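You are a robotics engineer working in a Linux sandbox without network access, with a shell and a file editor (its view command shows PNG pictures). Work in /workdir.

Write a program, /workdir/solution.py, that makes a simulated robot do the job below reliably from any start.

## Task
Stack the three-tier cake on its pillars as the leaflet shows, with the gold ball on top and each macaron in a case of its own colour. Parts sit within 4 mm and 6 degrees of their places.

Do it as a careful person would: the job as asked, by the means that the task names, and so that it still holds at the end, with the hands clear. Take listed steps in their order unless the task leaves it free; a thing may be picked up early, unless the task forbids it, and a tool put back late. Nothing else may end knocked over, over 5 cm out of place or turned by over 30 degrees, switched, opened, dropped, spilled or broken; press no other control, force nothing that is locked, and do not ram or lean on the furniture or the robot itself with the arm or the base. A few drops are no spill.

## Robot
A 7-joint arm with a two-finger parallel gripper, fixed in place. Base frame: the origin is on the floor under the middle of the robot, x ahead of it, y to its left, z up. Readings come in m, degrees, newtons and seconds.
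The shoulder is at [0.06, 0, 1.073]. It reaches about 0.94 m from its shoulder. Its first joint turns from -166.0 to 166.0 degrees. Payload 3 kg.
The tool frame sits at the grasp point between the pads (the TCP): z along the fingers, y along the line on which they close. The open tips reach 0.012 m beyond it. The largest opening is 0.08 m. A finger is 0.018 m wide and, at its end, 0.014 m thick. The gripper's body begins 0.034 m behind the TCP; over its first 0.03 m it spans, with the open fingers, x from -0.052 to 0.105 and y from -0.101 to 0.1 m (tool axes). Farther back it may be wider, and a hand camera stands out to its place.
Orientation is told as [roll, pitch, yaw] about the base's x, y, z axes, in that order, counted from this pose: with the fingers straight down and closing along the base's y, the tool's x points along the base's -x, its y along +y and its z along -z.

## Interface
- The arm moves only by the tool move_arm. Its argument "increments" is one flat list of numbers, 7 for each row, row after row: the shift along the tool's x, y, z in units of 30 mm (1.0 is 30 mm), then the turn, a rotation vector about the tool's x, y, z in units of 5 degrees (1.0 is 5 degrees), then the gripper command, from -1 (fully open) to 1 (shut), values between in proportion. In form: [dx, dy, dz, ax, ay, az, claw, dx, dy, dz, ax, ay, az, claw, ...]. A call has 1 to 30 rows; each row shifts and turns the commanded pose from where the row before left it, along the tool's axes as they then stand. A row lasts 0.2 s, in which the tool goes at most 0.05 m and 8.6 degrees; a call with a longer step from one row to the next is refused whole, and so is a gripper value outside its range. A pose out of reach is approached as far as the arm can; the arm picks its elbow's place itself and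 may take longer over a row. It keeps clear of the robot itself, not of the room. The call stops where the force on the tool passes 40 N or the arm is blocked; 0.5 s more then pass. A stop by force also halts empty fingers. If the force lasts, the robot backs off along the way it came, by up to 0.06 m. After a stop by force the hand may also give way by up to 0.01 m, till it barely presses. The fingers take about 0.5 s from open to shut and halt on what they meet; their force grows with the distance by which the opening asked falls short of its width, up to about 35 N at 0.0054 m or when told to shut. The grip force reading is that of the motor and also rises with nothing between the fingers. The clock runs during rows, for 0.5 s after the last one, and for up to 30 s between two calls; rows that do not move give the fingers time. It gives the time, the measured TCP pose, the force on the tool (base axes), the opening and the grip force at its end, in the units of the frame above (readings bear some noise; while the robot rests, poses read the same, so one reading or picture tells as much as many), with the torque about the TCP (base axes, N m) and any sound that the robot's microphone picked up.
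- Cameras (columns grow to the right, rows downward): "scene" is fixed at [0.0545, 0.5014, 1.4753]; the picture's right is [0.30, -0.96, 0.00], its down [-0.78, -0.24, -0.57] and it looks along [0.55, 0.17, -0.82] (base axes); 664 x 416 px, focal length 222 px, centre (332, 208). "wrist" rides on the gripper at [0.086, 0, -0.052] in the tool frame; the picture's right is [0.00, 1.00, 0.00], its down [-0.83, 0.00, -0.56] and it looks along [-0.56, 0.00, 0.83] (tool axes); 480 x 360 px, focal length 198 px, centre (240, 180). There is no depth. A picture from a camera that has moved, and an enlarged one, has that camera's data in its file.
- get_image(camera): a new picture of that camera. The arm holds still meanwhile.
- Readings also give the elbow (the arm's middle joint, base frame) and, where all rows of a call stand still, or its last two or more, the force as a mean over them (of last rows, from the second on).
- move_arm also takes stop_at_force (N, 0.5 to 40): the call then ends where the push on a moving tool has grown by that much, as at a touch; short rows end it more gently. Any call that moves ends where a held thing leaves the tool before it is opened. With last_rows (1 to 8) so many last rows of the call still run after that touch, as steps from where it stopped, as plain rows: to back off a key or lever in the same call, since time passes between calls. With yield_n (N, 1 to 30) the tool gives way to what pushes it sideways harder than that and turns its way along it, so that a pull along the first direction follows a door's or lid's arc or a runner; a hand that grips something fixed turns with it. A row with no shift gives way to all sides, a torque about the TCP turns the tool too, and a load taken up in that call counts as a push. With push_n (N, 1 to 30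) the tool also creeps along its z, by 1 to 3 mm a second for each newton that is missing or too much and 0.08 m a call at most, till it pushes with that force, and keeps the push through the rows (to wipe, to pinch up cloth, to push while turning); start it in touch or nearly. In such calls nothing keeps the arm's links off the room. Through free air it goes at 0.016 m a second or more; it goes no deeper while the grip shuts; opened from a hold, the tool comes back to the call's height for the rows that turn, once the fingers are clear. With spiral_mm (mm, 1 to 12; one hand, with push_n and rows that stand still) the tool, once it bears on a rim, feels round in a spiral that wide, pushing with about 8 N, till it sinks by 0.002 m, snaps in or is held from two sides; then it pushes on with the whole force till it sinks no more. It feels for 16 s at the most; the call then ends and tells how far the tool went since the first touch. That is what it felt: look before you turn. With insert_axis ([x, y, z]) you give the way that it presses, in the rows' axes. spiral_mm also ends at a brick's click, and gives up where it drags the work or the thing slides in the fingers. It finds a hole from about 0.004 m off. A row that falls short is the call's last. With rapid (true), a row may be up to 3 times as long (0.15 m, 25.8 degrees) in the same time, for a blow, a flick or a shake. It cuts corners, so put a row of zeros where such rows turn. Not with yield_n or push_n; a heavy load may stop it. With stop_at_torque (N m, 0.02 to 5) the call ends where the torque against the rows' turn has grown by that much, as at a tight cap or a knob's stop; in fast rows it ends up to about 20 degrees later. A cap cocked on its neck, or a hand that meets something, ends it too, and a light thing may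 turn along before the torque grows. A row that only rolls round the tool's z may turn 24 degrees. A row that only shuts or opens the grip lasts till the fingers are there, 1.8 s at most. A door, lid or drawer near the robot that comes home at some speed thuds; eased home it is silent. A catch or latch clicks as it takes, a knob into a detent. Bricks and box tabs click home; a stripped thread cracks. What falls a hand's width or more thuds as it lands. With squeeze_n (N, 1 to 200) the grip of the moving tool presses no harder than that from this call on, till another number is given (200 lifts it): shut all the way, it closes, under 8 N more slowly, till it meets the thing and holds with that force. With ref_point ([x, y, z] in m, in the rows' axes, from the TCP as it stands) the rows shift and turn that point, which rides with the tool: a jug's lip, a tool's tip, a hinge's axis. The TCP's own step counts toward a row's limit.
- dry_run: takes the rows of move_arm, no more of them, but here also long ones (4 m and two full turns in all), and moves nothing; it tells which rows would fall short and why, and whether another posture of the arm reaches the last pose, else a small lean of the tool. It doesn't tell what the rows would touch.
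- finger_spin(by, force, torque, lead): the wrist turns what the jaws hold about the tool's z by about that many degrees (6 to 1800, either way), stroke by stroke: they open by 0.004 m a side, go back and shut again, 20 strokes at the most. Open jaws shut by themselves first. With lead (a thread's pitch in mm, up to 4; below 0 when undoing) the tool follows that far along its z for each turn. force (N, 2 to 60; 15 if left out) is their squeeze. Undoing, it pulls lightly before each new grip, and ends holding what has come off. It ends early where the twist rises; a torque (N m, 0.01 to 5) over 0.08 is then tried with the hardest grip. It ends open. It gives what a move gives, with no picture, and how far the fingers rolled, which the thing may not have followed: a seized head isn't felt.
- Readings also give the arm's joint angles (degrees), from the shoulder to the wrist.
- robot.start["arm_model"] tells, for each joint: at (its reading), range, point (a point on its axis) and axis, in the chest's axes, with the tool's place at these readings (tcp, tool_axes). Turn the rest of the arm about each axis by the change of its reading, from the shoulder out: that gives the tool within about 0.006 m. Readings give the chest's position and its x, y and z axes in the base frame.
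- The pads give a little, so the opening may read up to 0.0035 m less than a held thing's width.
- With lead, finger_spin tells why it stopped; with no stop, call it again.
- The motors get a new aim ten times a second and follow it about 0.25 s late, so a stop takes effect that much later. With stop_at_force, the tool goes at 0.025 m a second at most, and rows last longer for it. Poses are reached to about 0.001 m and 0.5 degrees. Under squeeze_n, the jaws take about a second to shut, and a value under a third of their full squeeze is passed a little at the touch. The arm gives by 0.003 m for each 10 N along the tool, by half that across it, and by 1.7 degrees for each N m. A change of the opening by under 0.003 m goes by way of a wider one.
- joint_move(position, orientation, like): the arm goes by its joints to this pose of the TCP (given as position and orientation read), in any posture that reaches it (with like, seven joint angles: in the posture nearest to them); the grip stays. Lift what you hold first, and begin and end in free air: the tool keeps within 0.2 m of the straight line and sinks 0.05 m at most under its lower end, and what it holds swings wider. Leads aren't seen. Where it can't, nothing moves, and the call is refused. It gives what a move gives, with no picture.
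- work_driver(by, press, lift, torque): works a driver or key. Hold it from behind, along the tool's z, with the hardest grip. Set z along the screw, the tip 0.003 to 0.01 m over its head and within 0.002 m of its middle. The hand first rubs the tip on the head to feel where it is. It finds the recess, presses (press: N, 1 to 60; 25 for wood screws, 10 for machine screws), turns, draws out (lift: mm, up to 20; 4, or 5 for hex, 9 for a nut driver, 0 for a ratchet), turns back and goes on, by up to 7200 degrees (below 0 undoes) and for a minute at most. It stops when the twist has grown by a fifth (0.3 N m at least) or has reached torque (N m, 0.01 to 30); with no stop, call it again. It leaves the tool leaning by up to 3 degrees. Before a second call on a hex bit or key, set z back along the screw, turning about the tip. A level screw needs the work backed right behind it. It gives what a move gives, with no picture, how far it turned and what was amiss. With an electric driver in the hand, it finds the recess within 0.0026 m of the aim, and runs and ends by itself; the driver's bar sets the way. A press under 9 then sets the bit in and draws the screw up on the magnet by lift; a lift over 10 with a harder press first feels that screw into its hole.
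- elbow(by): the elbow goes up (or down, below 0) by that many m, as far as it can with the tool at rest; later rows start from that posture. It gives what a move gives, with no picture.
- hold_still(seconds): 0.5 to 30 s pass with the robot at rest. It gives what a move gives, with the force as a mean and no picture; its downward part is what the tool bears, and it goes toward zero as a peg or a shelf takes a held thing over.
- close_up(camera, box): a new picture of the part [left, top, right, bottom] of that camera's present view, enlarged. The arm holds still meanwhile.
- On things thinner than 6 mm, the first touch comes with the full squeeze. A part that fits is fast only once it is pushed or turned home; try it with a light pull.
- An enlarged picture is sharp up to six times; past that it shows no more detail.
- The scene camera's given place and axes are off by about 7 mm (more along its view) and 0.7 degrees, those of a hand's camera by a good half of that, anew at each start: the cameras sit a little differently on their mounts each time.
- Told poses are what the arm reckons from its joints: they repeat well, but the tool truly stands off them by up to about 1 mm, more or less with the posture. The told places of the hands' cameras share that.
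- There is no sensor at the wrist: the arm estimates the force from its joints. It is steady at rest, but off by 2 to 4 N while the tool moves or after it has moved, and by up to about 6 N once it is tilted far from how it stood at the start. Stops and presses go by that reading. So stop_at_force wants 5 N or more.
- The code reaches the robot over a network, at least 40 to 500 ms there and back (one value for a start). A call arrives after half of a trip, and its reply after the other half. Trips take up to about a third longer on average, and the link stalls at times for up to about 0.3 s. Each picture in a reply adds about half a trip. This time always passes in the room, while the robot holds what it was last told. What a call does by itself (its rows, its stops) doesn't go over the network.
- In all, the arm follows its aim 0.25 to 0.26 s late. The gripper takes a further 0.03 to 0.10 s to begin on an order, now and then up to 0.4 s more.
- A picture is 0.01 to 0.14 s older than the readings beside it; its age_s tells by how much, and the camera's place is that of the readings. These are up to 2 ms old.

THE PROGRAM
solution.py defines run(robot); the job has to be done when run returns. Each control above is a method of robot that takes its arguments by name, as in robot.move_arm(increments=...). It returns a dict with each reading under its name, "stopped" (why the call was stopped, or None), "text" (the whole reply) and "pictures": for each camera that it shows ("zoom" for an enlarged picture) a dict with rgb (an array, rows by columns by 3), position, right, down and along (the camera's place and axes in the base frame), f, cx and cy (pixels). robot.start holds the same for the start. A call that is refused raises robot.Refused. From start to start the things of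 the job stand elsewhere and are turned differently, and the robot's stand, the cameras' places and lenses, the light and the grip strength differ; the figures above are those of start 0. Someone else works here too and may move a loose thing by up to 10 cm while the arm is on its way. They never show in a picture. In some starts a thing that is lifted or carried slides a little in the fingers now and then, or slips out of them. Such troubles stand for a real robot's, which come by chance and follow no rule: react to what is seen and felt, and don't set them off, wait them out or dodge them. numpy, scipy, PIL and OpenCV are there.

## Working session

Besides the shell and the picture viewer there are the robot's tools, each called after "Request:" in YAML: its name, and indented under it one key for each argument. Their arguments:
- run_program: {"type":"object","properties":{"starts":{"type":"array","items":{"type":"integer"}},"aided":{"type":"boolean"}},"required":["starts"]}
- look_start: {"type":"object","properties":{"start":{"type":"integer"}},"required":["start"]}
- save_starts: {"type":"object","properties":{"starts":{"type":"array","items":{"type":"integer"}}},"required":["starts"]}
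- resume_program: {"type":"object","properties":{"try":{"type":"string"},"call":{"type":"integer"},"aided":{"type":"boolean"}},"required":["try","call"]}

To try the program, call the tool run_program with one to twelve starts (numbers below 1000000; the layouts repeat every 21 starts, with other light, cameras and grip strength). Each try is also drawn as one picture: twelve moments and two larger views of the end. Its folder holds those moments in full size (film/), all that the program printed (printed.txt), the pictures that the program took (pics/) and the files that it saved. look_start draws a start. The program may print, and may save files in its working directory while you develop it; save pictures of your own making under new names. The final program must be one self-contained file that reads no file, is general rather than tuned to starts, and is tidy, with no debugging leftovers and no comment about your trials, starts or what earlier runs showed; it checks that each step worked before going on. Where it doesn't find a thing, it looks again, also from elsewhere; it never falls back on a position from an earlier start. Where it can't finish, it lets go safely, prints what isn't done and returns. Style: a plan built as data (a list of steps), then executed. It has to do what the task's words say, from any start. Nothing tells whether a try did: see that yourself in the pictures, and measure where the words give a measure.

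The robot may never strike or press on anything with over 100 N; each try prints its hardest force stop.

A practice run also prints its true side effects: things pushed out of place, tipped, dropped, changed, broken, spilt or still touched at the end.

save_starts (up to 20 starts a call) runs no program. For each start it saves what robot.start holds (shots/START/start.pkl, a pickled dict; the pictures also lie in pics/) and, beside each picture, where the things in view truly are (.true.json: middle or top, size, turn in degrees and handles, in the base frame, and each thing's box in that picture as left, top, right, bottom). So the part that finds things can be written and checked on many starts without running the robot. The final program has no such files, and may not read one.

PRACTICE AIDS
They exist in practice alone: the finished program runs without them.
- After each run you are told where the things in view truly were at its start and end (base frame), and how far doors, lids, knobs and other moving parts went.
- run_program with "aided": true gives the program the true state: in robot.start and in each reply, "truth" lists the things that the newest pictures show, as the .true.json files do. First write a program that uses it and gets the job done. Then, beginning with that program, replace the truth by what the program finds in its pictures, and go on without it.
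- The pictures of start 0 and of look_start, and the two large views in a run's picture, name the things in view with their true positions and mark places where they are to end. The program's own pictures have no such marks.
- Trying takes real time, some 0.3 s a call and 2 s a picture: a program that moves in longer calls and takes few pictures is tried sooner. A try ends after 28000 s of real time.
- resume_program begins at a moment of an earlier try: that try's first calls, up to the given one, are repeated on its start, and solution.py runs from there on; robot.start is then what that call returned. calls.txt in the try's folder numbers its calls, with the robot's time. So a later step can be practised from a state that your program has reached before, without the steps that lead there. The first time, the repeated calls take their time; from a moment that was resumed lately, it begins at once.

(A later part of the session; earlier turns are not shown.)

```bash
cd /workdir; cat src/25_models.py src/50_scene.py
```

```text
# ------------------------------------------------------------------------------------------ shapes

@dataclass(frozen=True, eq=False)
class Grip:
    """A way to hold a part across a width, with the hand's pose and the offset it comes from in the part's frame.

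    The fingers come at one opening and let go at another. A lean marks a grip on a plate's rim from above,
    and a risk one that is only taken where the others are awkward.
    """
    pose: Pose
    width: float
    opening: float
    release: float
    squeeze: float
    lead_in: tuple = (0.0, 0.0, 0.0)
    lean: float = 0.0
    risk: float = 0.0

    def moved(self, by):
        return replace(self, pose=by @ self.pose, lead_in=by.R @ self.lead_in)


def pinch(height, pitch, depth=0.003):
    """The hand in a part's frame, with the pads' middle on the part's axis."""
    axes = hand_axes(0.0, pitch)
    return Pose(height * Z - depth * axes[:, 2], axes)


class Shape:
    """A kind of thing, of which the job has a count.

    Drums (radius, bottom, top, rounding) enclose it. Turns about its axis leave it the same, and so does turning it
    over where it is reversible. A part is seated in one of its grips; its spare grips only serve to move it on the
    counter, where it lies as in its resting pose. In the hand it may be off by its play, or have slid. Once dropped,
    it is sought by its colour, width and core, in any of its attitudes, till a sure share of its edges is seen.
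    """
    name, count, drums, turns, reversible = "", 1, (), range(0, 360, 15), False
    middle, size, resting, grips, spare_grips = np.zeros(3), 0.0, Pose(), (), ()
    colour, width, core, attitudes, sure = "", 0.0, np.zeros(1), (), 0.85
    play, speed, hover, headroom = (1, 1, 2, 1, 1.5, 1), 0.18, 0.05, 0.022
    slides = (span(6, 2), [0], span(12, 1.5), [0], span(14, 2), [0])

    @cached_property
    def symmetries(self):
        sides = [Pose()] + [Pose(2 * self.middle, turn(Y, 180))] * self.reversible
        return [side @ spin(yaw) for side in sides for yaw in self.turns]

    def variants(self, pose):
        return [pose @ symmetry for symmetry in self.symmetries]

    def centred(self, point, attitude):
        return Pose(point, attitude) @ Pose(-self.middle)

    def lookalikes(self, pose):
        """Other poses that may be taken for this one at first sight."""
        return [self.centred(pose(self.middle), attitude) for attitude in self.attitudes]

    def all_of(self, grips):
        return [grip.moved(symmetry) for grip in grips for symmetry in self.symmetries]

    def solids(self, pose):
        return [Drum(pose, *drum) for drum in self.drums]

    @cached_property
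    def skin(self):
        return np.vstack([circle(radius - (rounding if z in (bottom, top) else 0), z, 24 if radius > 0.03 else 8)
                          for radius, bottom, top, rounding in self.drums
                          for z in np.linspace(bottom, top, 3 + int((top - bottom) / 0.02))])


class Macaron(Shape):
    RADIUS, HEIGHT = 0.0207, 0.024
    SHELL = [(0.012, 0.012), (0.0165, 0.0108), (0.0202, 0.0075), (RADIUS, 0.0049), (0.0201, 0.0032)]
    BODY = revolved([(radius, 0.012 + side * z) for radius, z in SHELL for side in (-1, 1)])
    drums, middle, size, width = [(RADIUS, 0.0, HEIGHT, 0.007)], HEIGHT / 2 * Z, 0.024, 2 * RADIUS
    count, reversible, headroom, play = 2, True, 0.04, (2, 1, 2, 1.5, 3, 1.5)
    attitudes = [pointing(axis) for axis in directions(90)[:45]]

    def __init__(self, colour):
        self.name, self.colour = f"{colour} macaron", colour
        self.grips = self.spare_grips = [
            Grip(pinch(0.0075 + 0.0127 * np.cos(np.radians(45 - abs(pitch))), pitch), 2 * self.RADIUS, 0.058, 0.051, 12)
            for pitch in range(-50, 51, 10)]

    def edges(self, view, pose):
        outline, eye = outline_edge(view, pose, self.BODY, "colour"), pose.inverse(view.pose.p) - self.middle
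        radius, z = self.SHELL[-1]
        filling = circle_edge(view, pose, self.middle + np.sign(eye[2]) * z * Z, radius, "colour")
        facing = np.sum(unit(flat(filling.points)) * unit(eye + self.middle - filling.points), axis=1) > 0.45
        return [outline.where(np.abs(outline.points[:, 2] - self.middle[2]) > 0.0045),
                filling.where(facing & (view.pixel_size(pose.p) < 0.0005))]


class Pillar(Shape):
    count, reversible, sure = 4, True, 0.8
    play, slides = (0.15, 1, 2, 1, 1.5, 1), ([0], [0], span(27, 1.5), [0], span(14, 2), [0])

    def __init__(self, name, radius, length, colour):
        self.name, self.radius, self.length, self.colour = name, radius, length, colour
        self.drums, self.middle, self.size = [(radius, 0.0, length, 0.003)], length / 2 * Z, length / 2
        self.width, self.core = 2 * radius, np.linspace(-1, 1, 9) * (length / 2 - radius)
        self.body = revolved([(radius - 0.002, 0.0), (radius, 0.003), (radius, length - 0.003), (radius - 0.002, length)])
        self.resting = Pose(radius * Z, turn(Y, 90)) @ Pose(-self.middle)
        self.grips = [self.grip(pinch(length - 0.019 + abs(pitch) * 1e-4, pitch)) for pitch in (0, -15, 15, -25, 25, -35, -45)]
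        self.grips += [self.shallow_grip(length - 0.022, pitch) for pitch in (-45, 65)]
        self.spare_grips = [self.shallow_grip(share * length, pitch) for share in (0.25, 0.5, 0.75) for pitch in (-90, -75, -60, -45, 65)]

    def lookalikes(self, pose):
        return [pose @ Pose(shift * Z) for shift in span(0.04, 0.004)]

    def grip(self, pose, risk=0.0):
        return Grip(pose, 2 * self.radius, 2 * self.radius + 0.013, 2 * self.radius + 0.01, 25, risk=risk)

    def shallow_grip(self, height, pitch):
        """A grip that keeps the fingers' corners off the counter on which the pillar lies."""
        along, across, _ = np.abs(heading(pitch))
        return self.grip(pinch(height, pitch, FINGER_TIP + (0.0013 + 0.009 * along - self.radius) / across), 1.5)

    def edges(self, view, pose):
        ends = [circle_edge(view, pose, z * Z, self.radius - 0.002, "colour", 1, 32) for z, side in ((0.0, -1), (self.length, 1))
                if side * unit(view.pose.p - pose(z * Z)) @ pose.axis > 0.4]
        return [outline_edge(view, pose, self.body, "colour", 120)] + ends


class Ball(Shape):
    RADIUS, CENTRE, STICK = 0.016, 0.056, 0.003
    name, colour, middle, size, width = "gold ball", "gold", CENTRE * Z, 0.06, 2 * RADIUS
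    drums = [(RADIUS, CENTRE - RADIUS, CENTRE + RADIUS, RADIUS), (STICK, 0.0, CENTRE, 0.002)]
    STICK_BODY = revolved([(0.001, 0.0), (STICK, 0.004), (STICK, CENTRE - RADIUS + 0.004)])
    play, resting = (2, 1, 3, 3, 3, 3), Pose(RADIUS * Z, turn(Y, 76.0)) @ Pose(-CENTRE * Z)
    attitudes = [turn(Z, yaw) @ turn(Y, tilt) for tilt in (0, 55, 76, 100, 130, 180) for yaw in range(0, 360, 10 if tilt % 180 else 360)]

    def __init__(self):
        """The hand camera can tell how the stick slants only in a grip that is nearly in line with it."""
        self.grips = [self.grip(pinch(self.CENTRE, pitch, 0.005)) for pitch in range(0, -36, -5)]
        self.spare_grips = []
        for yaw, pitch in itertools.product(range(0, 360, 10), (-26, -13, 0, 13, 26, 35, 44)):
            for depth, risk in ((0.005, 0.0), (0.008, 2.0)):
                pose = self.resting.inverse @ spin(yaw) @ pinch(self.RADIUS, pitch, depth)
                if clearance(np.outer(np.linspace(0.0, 0.04, 21), Z), finger_solids(pose, 2 * self.RADIUS)) > self.STICK + 0.0005:
                    self.spare_grips.append(self.grip(pose, risk))
                    break

    def grip(self, pose, risk=0.0):
        return Grip(pose, 2 * self.RADIUS, 0.043, 0.041, 20, risk=risk)

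    def edges(self, view, pose):
        eye = pose.inverse(view.pose.p) - self.middle
        share = self.RADIUS / np.linalg.norm(eye)
        rim = self.middle + self.RADIUS * circle(np.sqrt(1 - share ** 2), share, 60) @ swing(Z, eye).T
        return [outline_edge(view, pose, rim, "colour", 60), outline_edge(view, pose, self.STICK_BODY, "light", 60)]


class Tier(Shape):
    """A cake with gold-ringed sockets in its top."""
    turns, attitudes, sure = range(0, 360, 90), [turn(Z, yaw) for yaw in range(0, 90, 5)], 0.7

    def __init__(self, name, radius, height, socket_circle, ring, socket_depth):
        self.name, self.radius, self.height, self.ring, self.socket_depth = name, radius, height, ring, socket_depth
        self.sockets = circle(socket_circle, height, 4 if socket_circle else 1)
        self.socket_floors = [Pose(socket - socket_depth * Z) for socket in self.sockets]
        self.middle, self.drums = height / 2 * Z, [(socket_circle + 0.02, height - 0.001, height, 0.0)]

    def socket_edges(self, view, pose):
        if unit(view.pose.p - pose(self.height * Z)) @ pose.axis < 0.3:
            return []
        return [circle_edge(view, pose, centre, radius, "warm", falls, 32)
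                for centre in self.sockets for radius, falls in zip(self.ring, (-1, 1))]

    edges = socket_edges


class BottomTier(Tier):
    BOARD, BOARD_TOP = 0.148, 0.012
    CASE_CIRCLE, CASE_RADIUS, CASE_DEPTH = 0.1173, 0.025, 0.006

    def __init__(self, *measures):
        super().__init__(*measures)
        self.size = self.BOARD
        self.drums = [(self.BOARD, 0.0, self.BOARD_TOP, 0.0), (self.radius, 0.0, self.height, 0.003)]

    def edges(self, view, pose):
        board = revolved([(self.BOARD, 0.0), (self.BOARD, self.BOARD_TOP)], 180)
        return self.socket_edges(view, pose) + [outline_edge(view, pose, board, "gold", 160)]


class UpperTier(Tier):
    """A cake on a plate that has a rim of sixteen flats, and four cups for feet."""
    RIM_BOTTOM, RIM_TOP, RIM_WALL, FLAT, FOOT, CUP_DEPTH = 0.014, 0.0297, 0.003, 22.5, 0.0115, 0.016
    speed, hover = 0.12, 0.055
    slides = (span(9, 3), [0], span(6, 3), span(18, 3), span(12, 3), span(4, 4))

    def __init__(self, *measures, colour, rim, foot_circle, lean, bite, heavy):
        """A heavy tier sags in a grip on its rim; it is carried with a finger under its plate."""
        super().__init__(*measures)
        self.colour, self.width = colour, 2 * self.radius
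        self.rim, self.size, self.feet, self.heavy = rim, rim + 0.005, circle(foot_circle, 0.0, 4), heavy
        self.drums = [(foot_circle + self.FOOT, 0.0, self.RIM_BOTTOM, 0.0), (rim, self.RIM_BOTTOM, self.RIM_TOP, 0.0),
                      (self.radius, self.RIM_BOTTOM, self.height, 0.005)]
        self.cake = revolved([(self.radius, self.RIM_TOP)] + [
            (self.radius - inset, self.height - drop) for inset, drop in ((0, 0.005), (0.0015, 0.0015), (0.005, 0))], 90)
        self.spare_grips = [self.rim_grip(lean, bite, side).moved(spin(direction - 90))
                            for direction in np.arange(self.FLAT / 2, 90, self.FLAT) for side in (0, 180)]
        self.grips = [self.level_grip(side).moved(spin(direction - 90))
                      for direction in (15, 45, 75) for side in (0, 180)] if heavy else self.spare_grips

    def rim_grip(self, lean, bite, side):
        """The hand astride the rim, leaning outward so that the inner finger clears the cake."""
        axes, slope = turn(X, -lean) @ hand_axes(side), np.radians(lean)
        width, along = (self.RIM_WALL + bite * np.sin(slope)) / np.cos(slope), axes[:, 2]
        inner_edge = np.array([0.0, self.rim - self.RIM_WALL, self.RIM_TOP])
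        pose = Pose(inner_edge + (width / 2 + 0.0013) * np.cross(X, along) + (bite - FINGER_TIP) * along, axes)
        return Grip(pose, width, width + 0.004, width + 0.004, 14, (0.0, 0.016 * np.tan(slope) - 0.003, 0.016), lean)

    def level_grip(self, side):
        """The hand level, one finger under the plate and one on its rim."""
        pose = Pose([0.0, self.radius + 0.0035 + FINGER_TIP, (self.RIM_BOTTOM + self.RIM_TOP) / 2], turn(X, -90) @ hand_axes(side))
        return Grip(pose, self.RIM_TOP - self.RIM_BOTTOM, 0.025, 0.023, 200, (0.0, 0.03, 0.0))

    @property
    def surface(self):
        """Points on the rim and on the cake's side, and their normals."""
        rings = [(self.rim, z, 1.0, 0.0) for z in np.arange(self.RIM_BOTTOM + 0.003, self.RIM_TOP, 0.0012)]
        rings += [(radius, self.RIM_TOP, 0.0, 1.0) for radius in np.linspace(self.rim - self.RIM_WALL, self.rim, 6)]
        rings += [(self.radius, z, 1.0, 0.0) for z in np.arange(self.RIM_TOP, self.height - 0.004, 0.0015)]
        return revolved([ring[:2] for ring in rings], 180), revolved([ring[2:] for ring in rings], 180)

    def edges(self, view, pose):
        wall = circle_edge(view, pose, self.RIM_BOTTOM * Z, self.rim - 0.0007, "colour", 1, 120)
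        facing = np.sum(unit(flat(wall.points)) * unit(pose.inverse(view.pose.p) - wall.points), axis=1) > 0.25
        cake = outline_edge(view, pose, self.cake, "colour", 160)
        return self.socket_edges(view, pose) + [wall.where(facing), cake.where(cake.points[:, 2] > self.RIM_TOP + 0.003)] + [
            circle_edge(view, pose, self.RIM_TOP * Z, radius, "light", falls, 120)
            for radius, falls in ((self.rim, 1), (self.rim - self.RIM_WALL, -1))]


class Feet(Shape):
    """The cups under an upper tier's plate."""

    def __init__(self, tier):
        self.tier, self.middle = tier, tier.middle
        self.foot = revolved([(tier.FOOT, 0.0), (tier.FOOT, tier.RIM_BOTTOM + 0.003)], 36)

    def solids(self, pose):
        return self.tier.solids(pose)[1:] + [Drum(pose @ Pose(foot), self.tier.FOOT, 0.0, 0.02) for foot in self.tier.feet]

    def edges(self, view, pose):
        return [outline_edge(view, pose, self.foot + foot, "colour", 60) for foot in self.tier.feet]


class Rack(Shape):
    """The wooden block that holds the pillars, long ones in one row and short ones in the other."""
    LOW, HIGH, FLOOR = (-0.112, -0.046, 0.0), (0.112, 0.046, 0.031), 0.006
    COLUMNS, ROW = (-0.046, 0.0, 0.046, 0.092), 0.027
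    name, middle, size = "rack", 0.03 * Z, 0.13

    def solids(self, pose):
        return [Block(pose, self.LOW, self.HIGH)]

    def edges(self, view, pose):
        return [outline_edge(view, pose, self.solids(Pose())[0].corners, "wood", 160)]

    def stock(self):
        return [(shape, Pose([x, side * self.ROW, self.FLOOR])) for shape, side in ((LONG, -1), (SHORT, 1)) for x in self.COLUMNS]


class Leaflet(Shape):
    """A leaning sheet: x runs along its foot and y up its face."""
    WIDTH, HEIGHT = 0.42, 0.33

    def solids(self, pose):
        return [Block(pose, (-self.WIDTH / 2, 0.0, -0.12), (self.WIDTH / 2, self.HEIGHT, 0.0))]

    def edges(self, view, pose):
        sheet = np.array([(x * self.WIDTH / 2, y, 0.0) for x in (-1, 1) for y in (0.008, 0.2)])
        edge = outline_edge(view, pose, sheet, "light", 200)
        return [edge.where(np.abs(edge.points[:, 0]) > self.WIDTH / 2 - 1e-6)]


class Brink(Shape):
    """A stretch of the counter's edge: x runs along it and y inward."""

    def __init__(self, first, last):
        self.points = np.outer(np.linspace(first, last, 160), X)

    def edges(self, view, pose):
        along = unit(view.project(pose(self.points + 1e-3 * X)) - view.project(pose(self.points)))
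        return [Edge(view, self.points, along[:, ::-1] * [-1, 1], "light")]


MACARONS = {colour: Macaron(colour) for colour in ("pink", "teal", "yellow")}
LONG, SHORT = Pillar("long pillar", 0.008, 0.110, "white"), Pillar("short pillar", 0.007, 0.092, "gold")
BOTTOM, SOCKETS = (kind("bottom tier", 0.09, 0.072, 0.0467, (0.0094, 0.0116), 0.060) for kind in (BottomTier, Tier))
MIDDLE = UpperTier("middle tier", 0.06, 0.068, 0.034, (0.0084, 0.0106), 0.048,
                   colour="white", rim=0.082, foot_circle=0.0467, lean=20.0, bite=0.0095, heavy=True)
TOP = UpperTier("top tier", 0.037, 0.060, 0.0, (0.0044, 0.0066), 0.040,
                colour="blue", rim=0.058, foot_circle=0.034, lean=23.0, bite=0.011, heavy=False)
BALL, RACK, LEAFLET = Ball(), Rack(), Leaflet()


@dataclass(eq=False)
class Thing:
    shape: Shape
    pose: Pose

    @property
    def middle(self):
        return self.pose(self.shape.middle)

    @property
    def solids(self):
        return self.shape.solids(self.pose)

    @property
    def way_out(self):
        """The direction in which it is lifted: along its axis where it may stand in a hole."""
        return self.pose.axis if self.shape in (LONG, SHORT, BALL) and self.pose.lean < 25 else Z


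def solids_of(things):
    return [solid for thing in things for solid in thing.solids]


# ------------------------------------------------------------------------------------------- scene

class Scene:
    """What stands where. The first of the built and of the racked things carries the others."""

    def __init__(self, start):
        self.counter = USUAL_COUNTER_HEIGHT
        self.scene_camera = Drum(Pose(start["pictures"]["scene"]["position"]), 0.05, -0.02, 0.3)
        self.fixtures, self.built, self.racked, self.loose = [], [], [], []
        self.front = self.side = None
        self.covered, self.cases = [], []

    @property
    def cake(self):
        return self.built[0].pose

    def tier(self, shape):
        return next(thing for thing in self.built if thing.shape is shape)

    def solids(self, *without):
        return self.fixtures + solids_of(thing for thing in self.built + self.racked + self.loose if thing not in without)

    def above_counter(self, points):
        """Distances from the counter, which ends at its front edge once that is known."""
        height = points[..., 2] - self.counter
        return signed_distance(np.array([height, -self.front.inverse(points)[..., 1]])) if self.front else height

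    def free_spots(self, thing, keep_off=()):
        """Some places on the counter, well apart, where a part can be put down; the near, roomy and well reached first."""
        chart = Map(self.cake.p, 0.6, 0.01)
        spots = chart.points
        room = clearance(spots[:, :, None] + 0.01 * Z, self.solids(thing) + self.covered + list(keep_off), 0.2) - thing.shape.size
        inside = np.minimum(self.front.inverse(spots)[..., 1], self.side.inverse(spots)[..., 1])
        way, reach = (np.linalg.norm(flat(spots - point), axis=2) for point in (thing.middle, SHOULDER))
        scores = 2 - 0.4 * way - np.abs(reach - 0.55) + 4 * np.minimum(room, 0.07) + 2 * np.minimum(inside, 0.11)
        return [spot for spot, _ in chart.peaks([scores * (room > 0.012) * (inside > 0.06) * (inside < 0.4)], 0.0, 0.07, 5)]

    def districts(self):
        """Points spread over the part of the counter that is within reach."""
        points = [self.front([self.front.inverse(self.cake.p)[0] + along, inward, 0.0]) for along in span(0.9, 0.3) for inward in (0.15, 0.42)]
        return [point for point in points if apart(point, SHOULDER) < 0.85 and self.side.inverse(point)[1] > 0]

    def parts(self, shape):
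        return [thing for thing in self.racked + self.loose if thing.shape is shape]

    def missing(self, shape):
        """Whether fewer parts of a shape are known than the job has."""
        return sum(thing.shape is shape for thing in self.built + self.racked + self.loose) < shape.count

    def forget(self, thing):
        for group in (self.built, self.racked, self.loose):
            if thing in group:
                group.remove(thing)

    @staticmethod
    def carry(group, pose):
        change = pose @ group[0].pose.inverse
        for thing in group:
            thing.pose = change @ thing.pose

    def note_edges(self, views):
        """The counter's edge toward the robot, its end on the left of the cake, and where it is covered."""
        cake, solids = self.cake.p, self.solids()
        self.front = find_brink(views, solids, cake, azimuth(cake) - 90 + span(45, 15), (-0.5, 0.5))
        if self.front:
            self.side = find_brink(views, solids, self.front(self.front.inverse(cake) * X), [self.front.yaw - 90], (-0.25, -0.01))
        if not self.side:
            raise Trouble("the counter's edges aren't clear in the pictures")
        dark = np.unique(np.round(np.vstack([spot_slate(view, self.counter) for view in views]) / 0.02), axis=0) * 0.02
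        self.covered = [Drum(Pose(p), 0.02, -0.02, 0.02) for p in dark if min(e.inverse(p)[1] for e in (self.front, self.side)) > 0.02]

    def note_rack(self, view):
        solids = self.fixtures + solids_of(self.built)
        for guess in spot_rack(view, self.counter):
            if view.shows(view.project(RACK.solids(guess)[0].corners)).all() and apart(guess.p, self.cake.p) > BOTTOM.BOARD + 0.03:
                pose, support = measure_rack(view, guess, solids)
                if support > 0.5 and self.racked:
                    self.carry(self.racked, pose)
                elif support > 0.5:
                    self.racked = [Thing(RACK, pose)] + [Thing(shape, pose @ place) for shape, place in RACK.stock()]

    def sightings(self, view):
        """The parts on the counter that a view shows."""
        solids = self.fixtures + solids_of(self.built + self.racked)

        def free(point):
            return apart(point, SHOULDER) < 0.98 and not hidden(point[None], view.pose.p, solids, 0.005)[0]

        def spots(colour, height, radius):
            return [flat(p) + self.counter * Z for p in spot_discs(view, colour, self.counter + height, radius, self.cake) if free(p)]

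        found = [(MIDDLE, *measure_loose(MIDDLE, [view], pose, solids), 0.33)
                 for pose in spot_sockets(MIDDLE, view, chart_below(view, self.counter + MIDDLE.height)) if free(pose(MIDDLE.middle))]
        found += [(TOP, *measure_loose(TOP, [view], upright(p), solids, 0.015), 0.45) for p in spots("blue", 0.05, 0.03)]
        for colour, shape in MACARONS.items():
            found += [(shape, *measure_loose(shape, [view], upright(p), solids), 0.33) for p in spots(colour, 0.018, 0.013)]
        found += [(BALL, *measure_ball([view], p + BALL.RADIUS * Z, solids), 0.7) for p in spots("gold", BALL.RADIUS, 0.011)]
        return [Thing(shape, pose) for shape, pose, support, least in sorted(found, key=lambda entry: entry[3] - entry[2])
                if support > least and view.shows(view.project(pose(shape.skin))).mean() > 0.85]

    def support(self, thing, view):
        """How well a view bears a thing out; middling where it doesn't show the thing's place plainly."""
        points, solids = thing.pose(thing.shape.skin), self.solids(thing)
        in_plain_view = (angle_between(view.pose.p - thing.middle, Z) < 40 and view.shows(view.project(points)).all()
                         and hidden(points, view.pose.p, solids).mean() < 0.3)
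        return Gauge(thing.shape, [view], solids).fit(thing.pose, (2, 2, 2, 2, 2, 2))[1] if in_plain_view else 0.5

    def note(self, view):
        """Brings the loose things and the rack up to date with a view; where two would overlap, the surer or larger counts."""
        self.note_rack(view)
        supports = {thing: self.support(thing, view) for thing in self.loose}
        doubtful = self.sightings(view) + [thing for thing in self.loose if 0.4 <= supports[thing] < 0.8]
        self.loose = [thing for thing in self.loose if supports[thing] >= 0.8]
        for thing in sorted(doubtful, key=lambda thing: not isinstance(thing.shape, Tier)):
            if clearance(thing.middle[None], solids_of(self.racked[:1] + self.loose)) > 0.003:
                self.loose.append(thing)

    def nests(self, shape):
        """Poses in the holes and hollows into which a part may have dropped."""
        if isinstance(shape, Macaron):
            return [self.cake @ spin(yaw) @ Pose(self.cases[0][1]) for yaw in range(0, 360, 30)]
        holes = [rack.pose @ place for rack in self.racked[:1] for _, place in RACK.stock()]
        holes += [tier.pose @ floor for tier in self.built if isinstance(tier.shape, Tier) for floor in tier.shape.socket_floors]
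        return [] if isinstance(shape, Tier) else holes

    def strays(self, shape, views, point):
        """Where a lost part may lie near a point, the likeliest first; the board's gold is first masked, as it drowns the rest."""
        parts = [thing for thing in self.built if not isinstance(thing.shape, Tier)] + self.racked[1:] + self.loose
        known = [thing.pose(thing.shape.skin) for thing in parts] + [block.corners for block in self.fixtures]
        known += [self.cake(place + circle(BOTTOM.CASE_RADIUS)) for colour, place in self.cases if MACARONS[colour] is shape]
        solids, board = self.solids(), self.cake(circle(BOTTOM.BOARD, BOTTOM.BOARD_TOP))

        def vacant(pose):
            return apart(pose.p, point) < 0.36 and clearance(pose(shape.middle)[None], solids_of(parts)) > 0.004

        def tinted(pose):
            return np.mean([view.sample(shape.colour, view.project(pose(shape.middle + circle(shape.width / 4)))) for view in views]) > 0.3

        guesses = [pose for masks in (known + [board], known) for pose in spot_strays(shape, views, point, masks, solids)]
        found = [measure_stray(shape, views, guess, solids) for guess in guesses + self.nests(shape) if vacant(guess)]
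        things = []
        for pose, support in sorted(found, key=lambda entry: -entry[1]):
            if support > 0.55 and vacant(pose) and tinted(pose) and clearance(pose(shape.middle)[None], solids_of(things)) > 0:
                things.append(Thing(shape, pose))
        return things[:4]
```

```bash
cd /workdir; cat src/40_find.py; cat dev/trailer.py; cat dev/ed.py dev/build.sh dev/off.py
```

```text
# ----------------------------------------------------------------------------------------- finders

def chart_below(view, height, step=0.002):
    """A map of what a view shows steeply enough."""
    drop = view.pose.p[2] - height
    return Map(flat(view.pose.p) + height * Z, min(1.2 * drop + 0.03, 0.55), step)


def spot_cake(view, counter):
    """Where a large blue disc stands on gold, roughly."""
    chart = Map(flat(SHOULDER) + (counter + 0.05) * Z, 1.0, 0.005)
    blue, shown = chart.draw(view, "blue")
    gold = chart.draw(view, "gold")[0] * shown
    score = np.minimum(chart.mean(blue * shown > 0.5, 0, 0.08), 1.5 * chart.mean(gold > 0.5, 0.095, 0.16))
    return [flat(p) + counter * Z for p, _ in chart.peaks([score], 0.22, 0.3, 1)]


def spot_sockets(tier, view, chart, least=0.45):
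    """Poses at which a tier's four dark sockets show on a map at the height of its top."""
    light, shown = chart.draw(view, "light")
    inner, outer = tier.ring
    darkness = np.tanh(2 * (chart.mean(light, inner, outer + 0.002) - chart.mean(light, 0, inner - 0.003))) * shown
    darkness = cv2.GaussianBlur(np.sqrt(np.maximum(darkness, 0)), (0, 0), 0.0012 / chart.step)
    yaws = range(0, 90, 3)
    scores = [np.prod([slid_image(darkness, turn(Z, yaw) @ socket / chart.step) for socket in tier.sockets], axis=0) ** 0.5
              for yaw in yaws]
    return [upright(p - tier.height * Z, yaws[k]) for p, k in chart.peaks(scores, least, 0.08, 2)]


def spot_discs(view, colour, height, radius, cake):
    """Where patches of a colour and size lie off the cake board."""
    chart = chart_below(view, height)
    tint = np.prod(chart.draw(view, colour), axis=0) * (np.linalg.norm(flat(chart.points - cake.p), axis=2) > BOTTOM.BOARD + 0.004)
    score = chart.mean(tint, 0, radius) - 2.4 * chart.mean(tint, 1.7 * radius + 0.01, 1.7 * radius + 0.018)
    return [p for p, _ in chart.peaks([score], 0.3, 2.6 * radius, 16)]


def spot_slate(view, counter):
    """Points of the counter that something flat and dark covers."""
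    chart = chart_below(view, counter, 0.01)
    light, shown = chart.draw(view, "light")
    return chart.points[chart.mean((light < -0.4) * shown * (chart.draw(view, "blue")[0] < 0.3), 0, 0.025) > 0.8]


def spot_rack(view, counter):
    chart = chart_below(view, counter + 0.025, 0.004)
    wood = np.prod(chart.draw(view, "wood"), axis=0)
    length, width, _ = np.subtract(RACK.HIGH, RACK.LOW)
    yaws = range(0, 180, 4)
    scores = [2.2 * chart.bar(wood, yaw, length, width) - 2.0 * chart.bar(wood, yaw, length + 0.04, width + 0.04) for yaw in yaws]
    return [upright(flat(p) + counter * Z, yaws[k]) for p, k in chart.peaks(scores, 0.25, 0.15, 2)]


def evidence_of(shape, view, height, known):
    """A picture of how much each pixel looks like the middle of a part; what the known bodies cover counts as unseen."""
    width = shape.width * view.f / (view.pose.p[2] - height)
    tint = cv2.GaussianBlur(view.channel(shape.colour), (0, 0), width / 5)
    evidence = tint * np.max([view.standing_out(scale * width, len(shape.core) > 1) for scale in (1.0, 1.6)], axis=0)
    for body in known:
        outline = cv2.convexHull(np.int32(np.clip(view.project(body), -3000, 3000)))
        cv2.polylines(cv2.fillConvexPoly(evidence, outline, UNSEEN), [outline], True, UNSEEN, 4)
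    return np.where(view.channel("free") > 0, evidence, np.float32(UNSEEN))


def spot_strays(shape, views, centre, known, solids, most=5):
    """Poses near a point of the counter at which a part stands out in all views, and rests on the counter or the solids."""
    pictures = [evidence_of(shape, view, centre[2] + 0.03, known) for view in views]

    def evidence(points):
        grids = (np.float32(view.project(points)).reshape(len(points), -1, 2) for view in views)
        seen = [cv2.remap(picture, grid, None, cv2.INTER_LINEAR, borderValue=UNSEEN) for picture, grid in zip(pictures, grids)]
        return (np.prod(np.add(seen, 0.1), axis=0) ** (1 / len(views))).reshape(points.shape[:-1])

    def gaps(points):
        return np.minimum(clearance(points[..., None, :], solids), points[..., 2] - centre[2]) - shape.width / 2

    def cores(axes):
        return cells[:, None, None] + axes[..., None, :] * shape.core[:, None]

    cells = centre + np.stack(np.meshgrid(span(0.25, 0.004), span(0.25, 0.004), np.arange(0.008, 0.33, 0.004)), axis=-1)
    cells = cells.reshape(-1, 3)[np.argsort(-evidence(cells).ravel())[:60000]]
    cells = cells[np.abs(gaps(cells) - shape.core[-1] / 2) < shape.core[-1] / 2 + 0.3 * shape.width][:5000]
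    axes = directions(600)[:300 if len(shape.core) > 1 else 1]
    axes = axes[np.argsort(-evidence(cores(axes)).mean(axis=2) - (axes[:, 2] == 1), axis=1)[:, :6]]
    gap, half = gaps(cores(axes)), len(shape.core) // 2
    rests = (gap[..., :half + 1].min(axis=2) < 0.005) & ((gap[..., half:].min(axis=2) < 0.005) | (axes[..., 2] == 1))
    scores, found = evidence(cores(axes)).mean(axis=2) * rests * (gap.min(axis=2) > -0.3 * shape.width), []
    while len(found) < most and scores.max() > 0.25:
        cell, axis = np.unravel_index(scores.argmax(), scores.shape)
        found.append(shape.centred(cells[cell], pointing(axes[cell, axis])))
        scores[clearance(cells[:, None], shape.solids(found[-1])) < 0.006] = 0
    return found


def measure_stray(shape, views, guess, solids, rounds=1):
    """Measures a part of which little more than the place is known."""
    gauge, pose = Gauge(shape, views, solids), guess
    for _ in range(rounds):
        rough = gauge.hunt(pose, (5, 5, 4, 7, 7, 7))
        rivals = sorted(shape.lookalikes(rough), key=lambda rival: -gauge.contrast(rival, 0.002))[:3]
        starts = [pose, rough] + [gauge.hunt(rival, (2, 2, 2, 4, 4, 4), (0.002, 0.0012), 600) for rival in rivals]
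        pose, support = max((gauge.fit(start, (4, 4, 4, 6, 6, 6)) for start in starts), key=lambda found: found[1])
    return pose if isinstance(shape, Tier) else min(shape.variants(pose), key=lambda variant: variant.lean).unspun, support


def measure_rack(view, guess, solids):
    """The rack's pose, turned so that its row of gold pillars is where the picture has it."""
    gauge = Gauge(RACK, [view], solids)
    start = gauge.search(guess, (span(9, 3), span(9, 3), [0], [0], [0], span(6, 2)), 0.003)
    pose, support = gauge.fit(guess, (10, 10, 0, 0, 0, 6), start=start)

    def gold_row(candidate):
        tops = np.array([(candidate @ place)(z * Z) for shape, place in RACK.stock() if shape is SHORT for z in (0.07, 0.08, 0.09)])
        return view.sample("yellow", view.project(tops)).mean()

    return max((pose, pose @ spin(180)), key=gold_row), support


def measure_loose(shape, views, guess, solids, reach=0.009):
    """Measures a part that rests near a guessed pose."""
    gauge, shifts = Gauge(shape, views, solids), span(reach * 1e3, 1.5)
    start = gauge.search(guess, (shifts, shifts, [0], [0], [0], [0]), 0.0015)
    if isinstance(shape, Tier):
        return gauge.fit(guess, (10, 10, 1, 0.7, 0.7, 4 * (len(shape.sockets) > 1)), start=start)
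    return gauge.fit(guess, (10, 10, 2.5, 5, 5, 5), start=start)


def measure_ball(views, centre, solids):
    """Measures a ball that lies on its stick, whichever way that points."""
    axes = turn(Y, 74.0)
    guess, gauge = Pose(centre - axes @ BALL.middle, axes), Gauge(BALL, views, solids)
    poses = [guess.turned(turn(Z, yaw), centre) for yaw in range(0, 360, 20)]
    starts = [gauge.search(pose, (span(4, 2), span(4, 2), [0], [0], [0], span(10, 2.5)), 0.0015) for pose in poses]
    ranked = sorted((gauge.changed(pose, start) for pose, start in zip(poses, starts)), key=gauge.contrast)
    return max((gauge.fit(pose, (10, 10, 2.5, 4, 4, 8)) for pose in ranked[-2:]), key=lambda found: found[1])


def find_stick(gauge, pose):
    """The ball's pose, turned to where its stick shows clearly, if it does anywhere."""
    rival = max(BALL.lookalikes(pose), key=gauge.contrast)
    return rival if gauge.contrast(rival) - gauge.contrast(pose) > 12 * len(gauge.views) else pose


def measure_feet(tier, views, pose, solids):
    """The tier's pose, turned to where low views show its feet."""
    gauge = Gauge(Feet(tier), views, solids)
    guess = max((pose @ spin(yaw) for yaw in np.arange(-45, 45, 2.0)), key=lambda p: gauge.contrast(p, 0.001))
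    seen, support = gauge.fit(guess, (0.7, 0.7, 0.5, 0, 0, 3), (0.0015, 0.0008))
    return pose @ spin(seen.yaw - pose.yaw), support


def landmarks(views):
    """Points in space of the features that two views share."""
    sift, seen, points = cv2.SIFT_create(1500, contrastThreshold=0.015), [], [np.zeros((0, 3))]
    for view in views:
        grey, free = (cv2.resize(np.uint8(image), None, fx=2, fy=2, interpolation=cv2.INTER_CUBIC)
                      for image in (view.rgb.mean(axis=2), view.channel("free")))
        keys, marks = sift.detectAndCompute(grey, free)
        if len(keys) > 10:
            seen.append((view.pose.p, view.ray((np.array([key.pt for key in keys]) - 0.5) / 2), marks))
    for (a, rays_a, marks_a), (b, rays_b, marks_b) in itertools.combinations(seen, 2):
        pairs = np.array([(m.queryIdx, m.trainIdx) for m, n in cv2.BFMatcher().knnMatch(marks_a, marks_b, k=2)
                          if m.distance < 0.8 * n.distance], int).reshape(-1, 2)
        u, v = rays_a[pairs[:, 0]], rays_b[pairs[:, 1]]
        normal = np.cross(u, v)
        size = np.maximum(np.sum(normal * normal, axis=1), 1e-9)
        s, t = (np.sum(np.cross(b - a, ray) * normal, axis=1) / size for ray in (v, u))
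        p, q = a + s[:, None] * u, b + t[:, None] * v
        points.append(((p + q) / 2)[(np.linalg.norm(p - q, axis=1) < 0.003) & (size > 0.02) & (s > 0.1) & (t > 0.1)])
    return np.vstack(points)


def find_leaflet(views, cake):
    """The pose of the steep, printed sheet behind the cake, or None."""
    points = landmarks(views)
    points = points[(points[:, 2] > cake.p[2] + 0.025) & (np.linalg.norm(flat(points - cake.p), axis=1) > 0.17)]
    if len(points) < 40:
        return None
    a, b, c = points[np.random.default_rng(0).integers(len(points), size=(3, 1500))]
    normals = unit(np.cross(b - a, c - a))
    on_plane = np.abs(normals @ points.T - np.sum(normals * a, axis=1)[:, None]) < 0.004
    points = points[on_plane[np.argmax(on_plane.sum(axis=1) * (np.linalg.norm(flat(normals), axis=1) > 0.6))]]
    if len(points) < 40:
        return None
    middle = points.mean(axis=0)
    normal = np.linalg.svd(points - middle, full_matrices=False)[2][2]
    normal = normal * np.sign(normal @ (SHOULDER - middle))
    along = unit(np.cross(Z, normal))
    up = np.cross(normal, along)
    guess = Pose(middle - up * (middle[2] - cake.p[2]) / up[2], np.column_stack([along, up, normal]))
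    gauge = Gauge(LEAFLET, views, frame=guess.R)
    return gauge.changed(guess, gauge.search(guess, (span(120, 2), [0], [0], [0], [0], [0]), 0.004))


def find_brink(views, solids, origin, yaws, stretch):
    """The clearest edge of the counter that has one of these directions, some way out from a point on the counter."""
    found = []
    for yaw, distance in itertools.product(yaws, (0.2, 0.35, 0.5)):
        guess = upright(origin - distance * heading(yaw + 90), yaw)
        gauge = Gauge(Brink(*stretch), views, solids, guess.R)
        turns = span(8, 1) if len(yaws) > 1 else [0]
        found.append(gauge.changed(guess, gauge.search(guess, ([0], span(80, 4), [0], [0], [0], turns), 0.006)))
    best = max(found, key=lambda pose: gauge.contrast(pose, 0.006))
    pose, support = Gauge(gauge.shape, views, solids, best.R).fit(best, (0, 6, 0, 0, 0, len(yaws) > 1), (0.008, 0.004))
    return pose if support > 0.4 else None


def calibrate(lens, views, cake):
    """Finds how the hand camera sits, and with it the bottom tier, from views of the sockets."""
    traces, clear = [], 0
    for view in views:
        gauge = Gauge(SOCKETS, [view])
        for rough in spot_sockets(BOTTOM, view, Map(cake(BOTTOM.height * Z), 0.1, 0.001), 0.2)[:1]:
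            rough = upright(rough.p, cake.yaw + wrap(rough.yaw - cake.yaw, 90))
            seen, support = gauge.fit(rough, (9, 9, 9, 1, 1, 3), (0.002, 0.0012, 0.0007))
            if support > 0.7:
                traces, clear = traces + [(edge, trace(edge, seen, 0.0006)) for edge in gauge.edges(seen)], clear + 1
    if clear < 4:
        raise Trouble("the bottom tier's sockets aren't clear in the pictures")

    def apply(values):
        lens.mount = Pose(values[:3] / 1e3, turn(values[3:6]))
        return upright(cake.p + values[6:9] / 1e3, cake.yaw + values[9])

    doubt, values = np.array([4, 4, 6, 0.4, 0.4, 0.4, 50, 50, 50, 10]), np.zeros(10)
    for near in (5.0, 0.4):
        values = least_squares(lambda v: np.r_[misses(apply(v), traces), 0.3 * v / doubt], values,
                               loss="soft_l1", f_scale=near).x
    if np.median(np.abs(misses(apply(values), traces))) > 0.4:
        raise Trouble("the views of the bottom tier disagree")
    return apply(values)


def counter_colour(view, centre):
    points = np.vstack([circle(radius, 0.0, 120) for radius in np.arange(0.165, 0.25, 0.01)]) + centre
    pixels = view.project(points)
    u, v = pixels[view.shows(pixels)].round().astype(int).T
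    colours = view.rgb[v, u]
    colours = colours[colours.sum(axis=1) > np.percentile(colours.sum(axis=1), 35)]
    return np.float32(np.median(colours, axis=0))


def read_cases(view, cake):
    """The colour of each of the six cases and its place on the bottom tier; yellow is what is neither pink nor teal."""
    def tints(first):
        places = BOTTOM.CASE_CIRCLE * heading(first + 60.0 * np.arange(6)) + BOTTOM.BOARD_TOP * Z
        pixels = view.project(cake(places[:, None] + circle(0.012, 0.0, 12)))
        return places, np.array([view.sample(colour, pixels).mean(axis=1) for colour in ("pink", "teal")])

    places, shares = max((tints(first) for first in (15.0, 45.0)), key=lambda found: found[1].sum())
    colours = [("pink", "teal")[share.argmax()] if share.max() > 0.3 else "yellow" for share in shares.T]
    if any(colours.count(colour) != 2 for colour in MACARONS):
        raise Trouble("the cases' colours aren't clear")
    return list(zip(colours, places))


# ======== dev logging ========
import time as _time, traceback as _tb, pickle as _pk
_LOG=open('log.txt','w'); _S={'truth':{}, 'n':0,'t':0}
np.set_printoptions(precision=1,suppress=True,linewidth=200)
_REC={'truth':[],'items':[]}
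_vi=View.__init__
def _vinit(self,*a,**k): _vi(self,*a,**k); self.n=len(_REC['truth'])-1
View.__init__=_vinit
def _p(p): return (p.p.copy(),p.R.copy())
def _snap(h):
    sc=h.scene; g=lambda G:[(t.shape.name,_p(t.pose)) for t in G]
    return dict(counter=sc.counter,cases=sc.cases,fixtures=[(type(f).__name__,dict(f.__dict__)) for f in sc.fixtures],built=g(sc.built),racked=g(sc.racked),loose=g(sc.loose),held=g([h.held]) if h.held else None,aim=_p(h.arm.aim),pose=_p(h.arm.pose),opening=h.arm.opening,white=h.lens.white,mount=_p(h.lens.mount),front=sc.front and _p(sc.front),side=sc.side and _p(sc.side),n=_S['n'],pic=len(_REC['truth'])-1)
def _ser(x):
    if isinstance(x,View): return ('view',x.n,x.opening)
    if isinstance(x,Pose): return ('pose',_p(x))
    if isinstance(x,Thing): return ('thing',x.shape.name,_p(x.pose))
    if isinstance(x,Shape): return ('shape',x.name)
    if isinstance(x,Grip): return ('grip',_p(x.pose))
    if isinstance(x,(Drum,Block)): return ('solid',)
    if isinstance(x,Step): return ('step',x.label)
    if isinstance(x,(list,tuple)): return [_ser(y) for y in x]
    return x
def _log(*a): print(f"[{_S['n']} p{len(_REC['truth'])-1}]",*a,file=_LOG,flush=True)
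def _f(p): return f"{p.p*1e3} yaw {p.yaw:.1f} lean {p.lean:.1f}"
def _h(p): return f"{p.p*1e3} r {apart(p.p,SHOULDER):.2f} q {Postures([p]).angles[0].round()[[0,4,5,6]]} lean {angle_between(p.axis,-Z):.0f}"
def _err(shape,pose):
    nm=shape.name.replace('gold ','chocolate '); c=pose(.036*Z) if shape is BALL else pose(shape.middle)
    T=[t for t in _S.get('now',[]) if t['name']==nm]
    if not T: return 'no truth'
    t=min(T,key=lambda t:np.linalg.norm(np.array(t['centre'])-c))
    return f"err {(c-t['centre'])*1e3} tilt {pose.lean:.1f}/{t['tilt']}"+(f" dyaw {wrap(pose.yaw-t['yaw']-45,90):.1f}" if isinstance(shape,Tier) else '')
class _Spy:
    def __init__(s,r): s._r=r; s.start=r.start; s.Refused=r.Refused
    def __getattr__(s,k):
        f=getattr(s._r,k)
        def g(**kw):
            r=f(**kw); _S['n']+=1; _S['t']=r.get('time_s',_S['t'])
            if r.get('pictures'): _S['now']=r.get('truth',[]); _REC['truth'].append(_S['now'])
            if r.get('stopped'): _log('   stopped:',str(r['stopped'])[:110],r.get('ft_force'))
            snd=[l for l in r.get('text','').split('\n') if 'sound' in l.lower() or 'heard' in l.lower()]
            if snd and k!='dry_run': _log('   ',snd)
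            if k=='dry_run' and 'would fall short' in r: _log('   dry:',r['text'][:200].replace('\n',' | '))
            _S['last']=r; _S['g']=r.get('grip_force',_S.get('g'))
            return r
        return g
def _wrap(cls,name,after):
    f=getattr(cls,name)
    def g(self,*a,**k):
        t=_time.process_time()
        h=getattr(self,'hand',self); item=dict(name=name,args=_ser(a),before=_snap(h))
        try: r=f(self,*a,**k)
        except Trouble as e:
            _log(name,'TROUBLE',type(e).__name__,e); item['trouble']=str(e); _REC['items'].append(item); raise
        if name!='travel': item.update(result=_ser(r),after=_snap(h),args_after=_ser(a)); _REC['items'].append(item)
        m=after(self,r,*a,**k)
        if m: _log(name,m,f'({_time.process_time()-t:.1f})')
        return r
    setattr(cls,name,g)
_fit=Gauge.fit
def _gfit(self,*a,**k):
    r=_fit(self,*a,**k); _S.setdefault('sup',[]).append(round(r[1],2)); return r
Gauge.fit=_gfit
_pf=Portrait.fit
def _pfit(self,*a):
    r=_pf(self,*a); _S['sup'].append(round(r[1],2)); return r
Portrait.fit=_pfit
_wrap(Job,'survey',lambda s,r:f"cake {_f(s.scene.cake)} at {s.scene.front.inverse(s.scene.cake.p)*1e3} mount {s.hand.lens.mount.p*1e3} loose {sorted(t.shape.name[:4] for t in s.scene.loose)} racked {len(s.scene.racked)} fixtures {len(s.scene.fixtures)}")
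_wrap(Job,'remeasure',lambda s,r,t,*a,**k:f"{t.shape.name} {r} {_S['sup'][-2:]} {_err(t.shape,t.pose)}")
_wrap(Job,'find_feet',lambda s,r,t:f"{_S['sup'][-2:]} {_err(t.shape,t.pose)}")
_wrap(Job,'choose_grips',lambda s,r,t,*a:f"{len(r)} {_h(t.pose@r[0].pose) if r else ''}")
_wrap(Job,'reach_for',lambda s,r,t,*a:f"{_S['sup'][-1]}" if isinstance(t.shape,Tier) else None)
_wrap(Job,'measure_held',lambda s,r:f"{_S['sup'][-2:]} open {s.arm.opening*1e3:.1f} g{_S.get('g')} in hand {s.hand.held.middle*1e3} axis {np.degrees(np.arcsin(s.hand.held.pose.axis[:2]))} {_err(s.hand.held.shape,s.hand.load.pose)}")
_wrap(Job,'track',lambda s,r,b:f"{_S['sup'][-1]} moved {(r.p-b.pose.p)*1e3} {r.yaw-b.pose.yaw:.1f}")
_wrap(Job,'lower',lambda s,r,t,d:f"{r} off {(s.hand.load.pose.p-t.p)*1e3} hand {_h(s.arm.pose)}")
_wrap(Job,'inspect',lambda s,r,st:f"{_S['sup'][-1]} off seat {(s.seat(st).inverse(s.scene.built[-1].middle)-st.shape.middle)*1e3} {_err(st.shape,s.scene.built[-1].pose)}")
_wrap(Job,'examine',lambda s,r,t:f"{t.shape.name} {bool(r)} {max(_S['sup'][-5:])} at {s.scene.front.inverse(t.middle)*1e3} {_err(t.shape,t.pose)}")
_st=Scene.strays
def _strays(s,shape,views,point):
    r=_st(s,shape,views,point); _log('strays',shape.name,'near',s.front.inverse(point)*1e3,[s.front.inverse(t.middle)*1e3 for t in r],'truth',[(s.front.inverse(t['centre'])*1e3,t['tilt']) for t in _S.get('now',[]) if t['name']==shape.name.replace('gold ','chocolate ')]); return r
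Scene.strays=_strays
_wrap(Job,'plan_slide',lambda s,r,t,*a:f"from {s.scene.front.inverse(t.pose.p)*1e3} yaw {t.pose.yaw:.0f} to "+(f"{s.scene.front.inverse(r[0].p)*1e3} yaw {r[0].yaw:.0f} grip {bearing(t.pose.R@r[1].pose.p)+45:.0f}" if r else 'None'))
_wrap(Job,'slide',lambda s,r,t,v,p,g:f"off {(s.scene.loose[-1].pose.p-p.p)*1e3} {s.scene.loose[-1].pose.yaw-p.yaw:.1f}")
_wrap(Job,'put_down',lambda s,r,p:f"{s.scene.loose[-1].shape.name} {s.scene.front.inverse(s.scene.loose[-1].middle)*1e3}")
_wrap(Job,'grasp',lambda s,r,t,*a:f"{_h(s.arm.pose)} real q {_S['last'].get('joint angles')} open {s.arm.opening*1e3:.1f}" if isinstance(t.shape,Tier) or t.shape is BALL else None)
_wrap(Hand,'travel',lambda *a,**k:None)
_wrap(Job,'locate',lambda *a,**k:None)
_wrap(Job,'let_go',lambda s,r:' '.join(f"{t['centre']} t{t['tilt']}" for t in _S['last'].get('truth',[]) if t['name']==r.shape.name.replace('gold ','chocolate ') and np.linalg.norm(t['centre']-r.middle)<.03))
_do=Job.do
def _jdo(self,step):
    _log('==',step.label,self.failures)
    try: return _do(self,step)
    except Exception as e: _log('TROUBLE',type(e).__name__,e); raise
Job.do=_jdo
_run=run
def run(robot):
    t=_time.time()
    try: _run(_Spy(robot))
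    except Exception: print(_tb.format_exc()[-900:]); _log(_tb.format_exc())
    _REC['start']={k:v for k,v in robot.start.items() if k!='pictures'}; _pk.dump(_REC,open('rec.pkl','wb'))
    _log('end real',round(_time.time()-t),'cpu',round(_time.process_time()))
def sub(f,a,b):
    import glob
    f=glob.glob(f'/workdir/src/{f}*')[0] if f[0].isdigit() else '/workdir/'+f
    s=open(f).read(); assert s.count(a)==1,(f,a,s.count(a)); open(f,'w').write(s.replace(a,b))
def between(f,a,b,new):
    "replace from the start of a up to (not including) b"
    import glob
    f=glob.glob(f'/workdir/src/{f}*')[0] if f[0].isdigit() else '/workdir/'+f
    s=open(f).read(); assert s.count(a)==1,(f,a,s.count(a)); i=s.index(a); j=s.index(b,i+1) if b else len(s)
    open(f,'w').write(s[:i]+new+s[j:])
#!/bin/bash
# build.sh [extra dev files...]
cd /workdir; cat src/*.py "$@" > solution.py; python3 -m py_compile solution.py && wc -l solution.py
import sys,glob,json,time,pickle; sys.path.insert(0,'/workdir/dev')
for f in sorted(glob.glob('/workdir/src/[1-8]*.py')): exec(compile(open(f).read(),f,'exec'))
import util
from mont import mont
np.set_printoptions(precision=4,suppress=True,linewidth=170)
def truth0(s): return json.load(open(f'/workdir/shots/{s}/pics/000_scene.true.json'))['things']
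def canvas(view,scale=1): return cv2.resize(np.uint8(view.rgb[:,:,::-1]),None,fx=scale,fy=scale,interpolation=cv2.INTER_CUBIC)
def overlay(view,shape,pose,scale=1,col=(0,255,0),im=None,solids=()):
    if im is None: im=canvas(view,scale)
    for e in Gauge(shape,[view],solids).edges(pose):
        for u in view.project(pose(e.points)): cv2.circle(im,tuple(np.int32(((u+.5)*scale-.5)*8)),5,col,-1,cv2.LINE_AA,3)
    return im
def survey_views(s):
    cal=pickle.load(open('/workdir/dev/cals.pkl','rb'))[s]
    lens=Lens(cal[2]); lens.mount=Pose(cal[0],cal[1])
    fs=sorted(glob.glob(f'/workdir/runs/009_start{s}/pics/*.png'))
    V=[View(util.load(f),lens,.08) for f in fs[1:]]
    return V,upright(cal[3],cal[4])

SHAPES={s.name:s for s in [*MACARONS.values(),LONG,SHORT,BOTTOM,MIDDLE,TOP,BALL,RACK]}
class Rec:
    def __init__(s,d):
        s.d=d; r=pickle.load(open(d+'/rec.pkl','rb')); s.items=r['items']; s.truth=r['truth']; s.start=r.get('start')
        s.files=[f for f in sorted(glob.glob(d+'/pics/*.png'),key=lambda f:int(f.split('/')[-1].split('_')[0])) if not f.split('/')[-1].startswith('000')]
    def lens(s,snap):
        l=Lens(snap['white']); l.mount=Pose(*snap['mount']); return l
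    def view(s,n,snap,opening=None): return View(util.load(s.files[n]),s.lens(snap),snap['opening'] if opening is None else opening)
    def un(s,x,snap):
        if isinstance(x,list): return [s.un(y,snap) for y in x]
        if isinstance(x,tuple):
            if x[0]=='view': return s.view(x[1],snap,x[2])
            if x[0]=='pose': return Pose(*x[1])
            if x[0]=='thing': return Thing(SHAPES[x[1]],Pose(*x[2]))
            if x[0]=='shape': return SHAPES[x[1]]
        return x
    def scene(s,snap):
        sc=Scene.__new__(Scene); sc.counter=snap['counter']; sc.fixtures=[]; sc.covered=[]
        for k,d in snap['fixtures']:
            f=globals()[k].__new__(globals()[k]); f.__dict__.update(d)
            if k=='Block': f.corners=Pose(f.centre,f.axes)(box_skin(*zip(-f.half,f.half),1.0)); sc.fixtures.append(f)
        sc.scene_camera=Drum(Pose([0,3,3]),.05,0,.1); sc.cases=snap.get('cases') or next((i['result'] for i in s.items if i['name']=='survey' and 'result' in i),[])
        for g in ('built','racked','loose'): setattr(sc,g,[Thing(SHAPES[n],Pose(*p)) for n,p in snap[g]])
        sc.front,sc.side=(snap.get(k) and Pose(*snap[k]) for k in ('front','side'))
        return sc
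    def true(s,n,shape,near):
        T=[t for t in s.truth[n] if t['name']==shape.name.replace('gold ','chocolate ')]
        return min(T,key=lambda t:np.linalg.norm(np.array(t['centre'])-near)) if T else None
def sheet(ims,cols,out='/tmp/m.png',scale=1):
    ims=[cv2.resize(i,None,fx=scale,fy=scale,interpolation=cv2.INTER_AREA) for i in ims]
    while len(ims)%cols: ims.append(ims[0]*0)
    cv2.imwrite(out,np.vstack([np.hstack(ims[i:i+cols]) for i in range(0,len(ims),cols)]))
np.set_printoptions(precision=0,suppress=True)
class RB:
    def __init__(s,st): s.start=st
def mk(R,sn,s):
    job=Job(RB(pickle.load(open(f'shots/{s}/start.pkl','rb')))); job.scene=job.hand.scene=R.scene(sn)
    job.arm.aim=Pose(*sn['aim']); job.arm.pose=Pose(*sn['pose']); job.arm.opening=sn['opening']
    if sn['held']: job.hand.held=Thing(SHAPES[sn['held'][0][0]],Pose(*sn['held'][0][1]))
    job.hand.lens=R.lens(sn)
    return job
```

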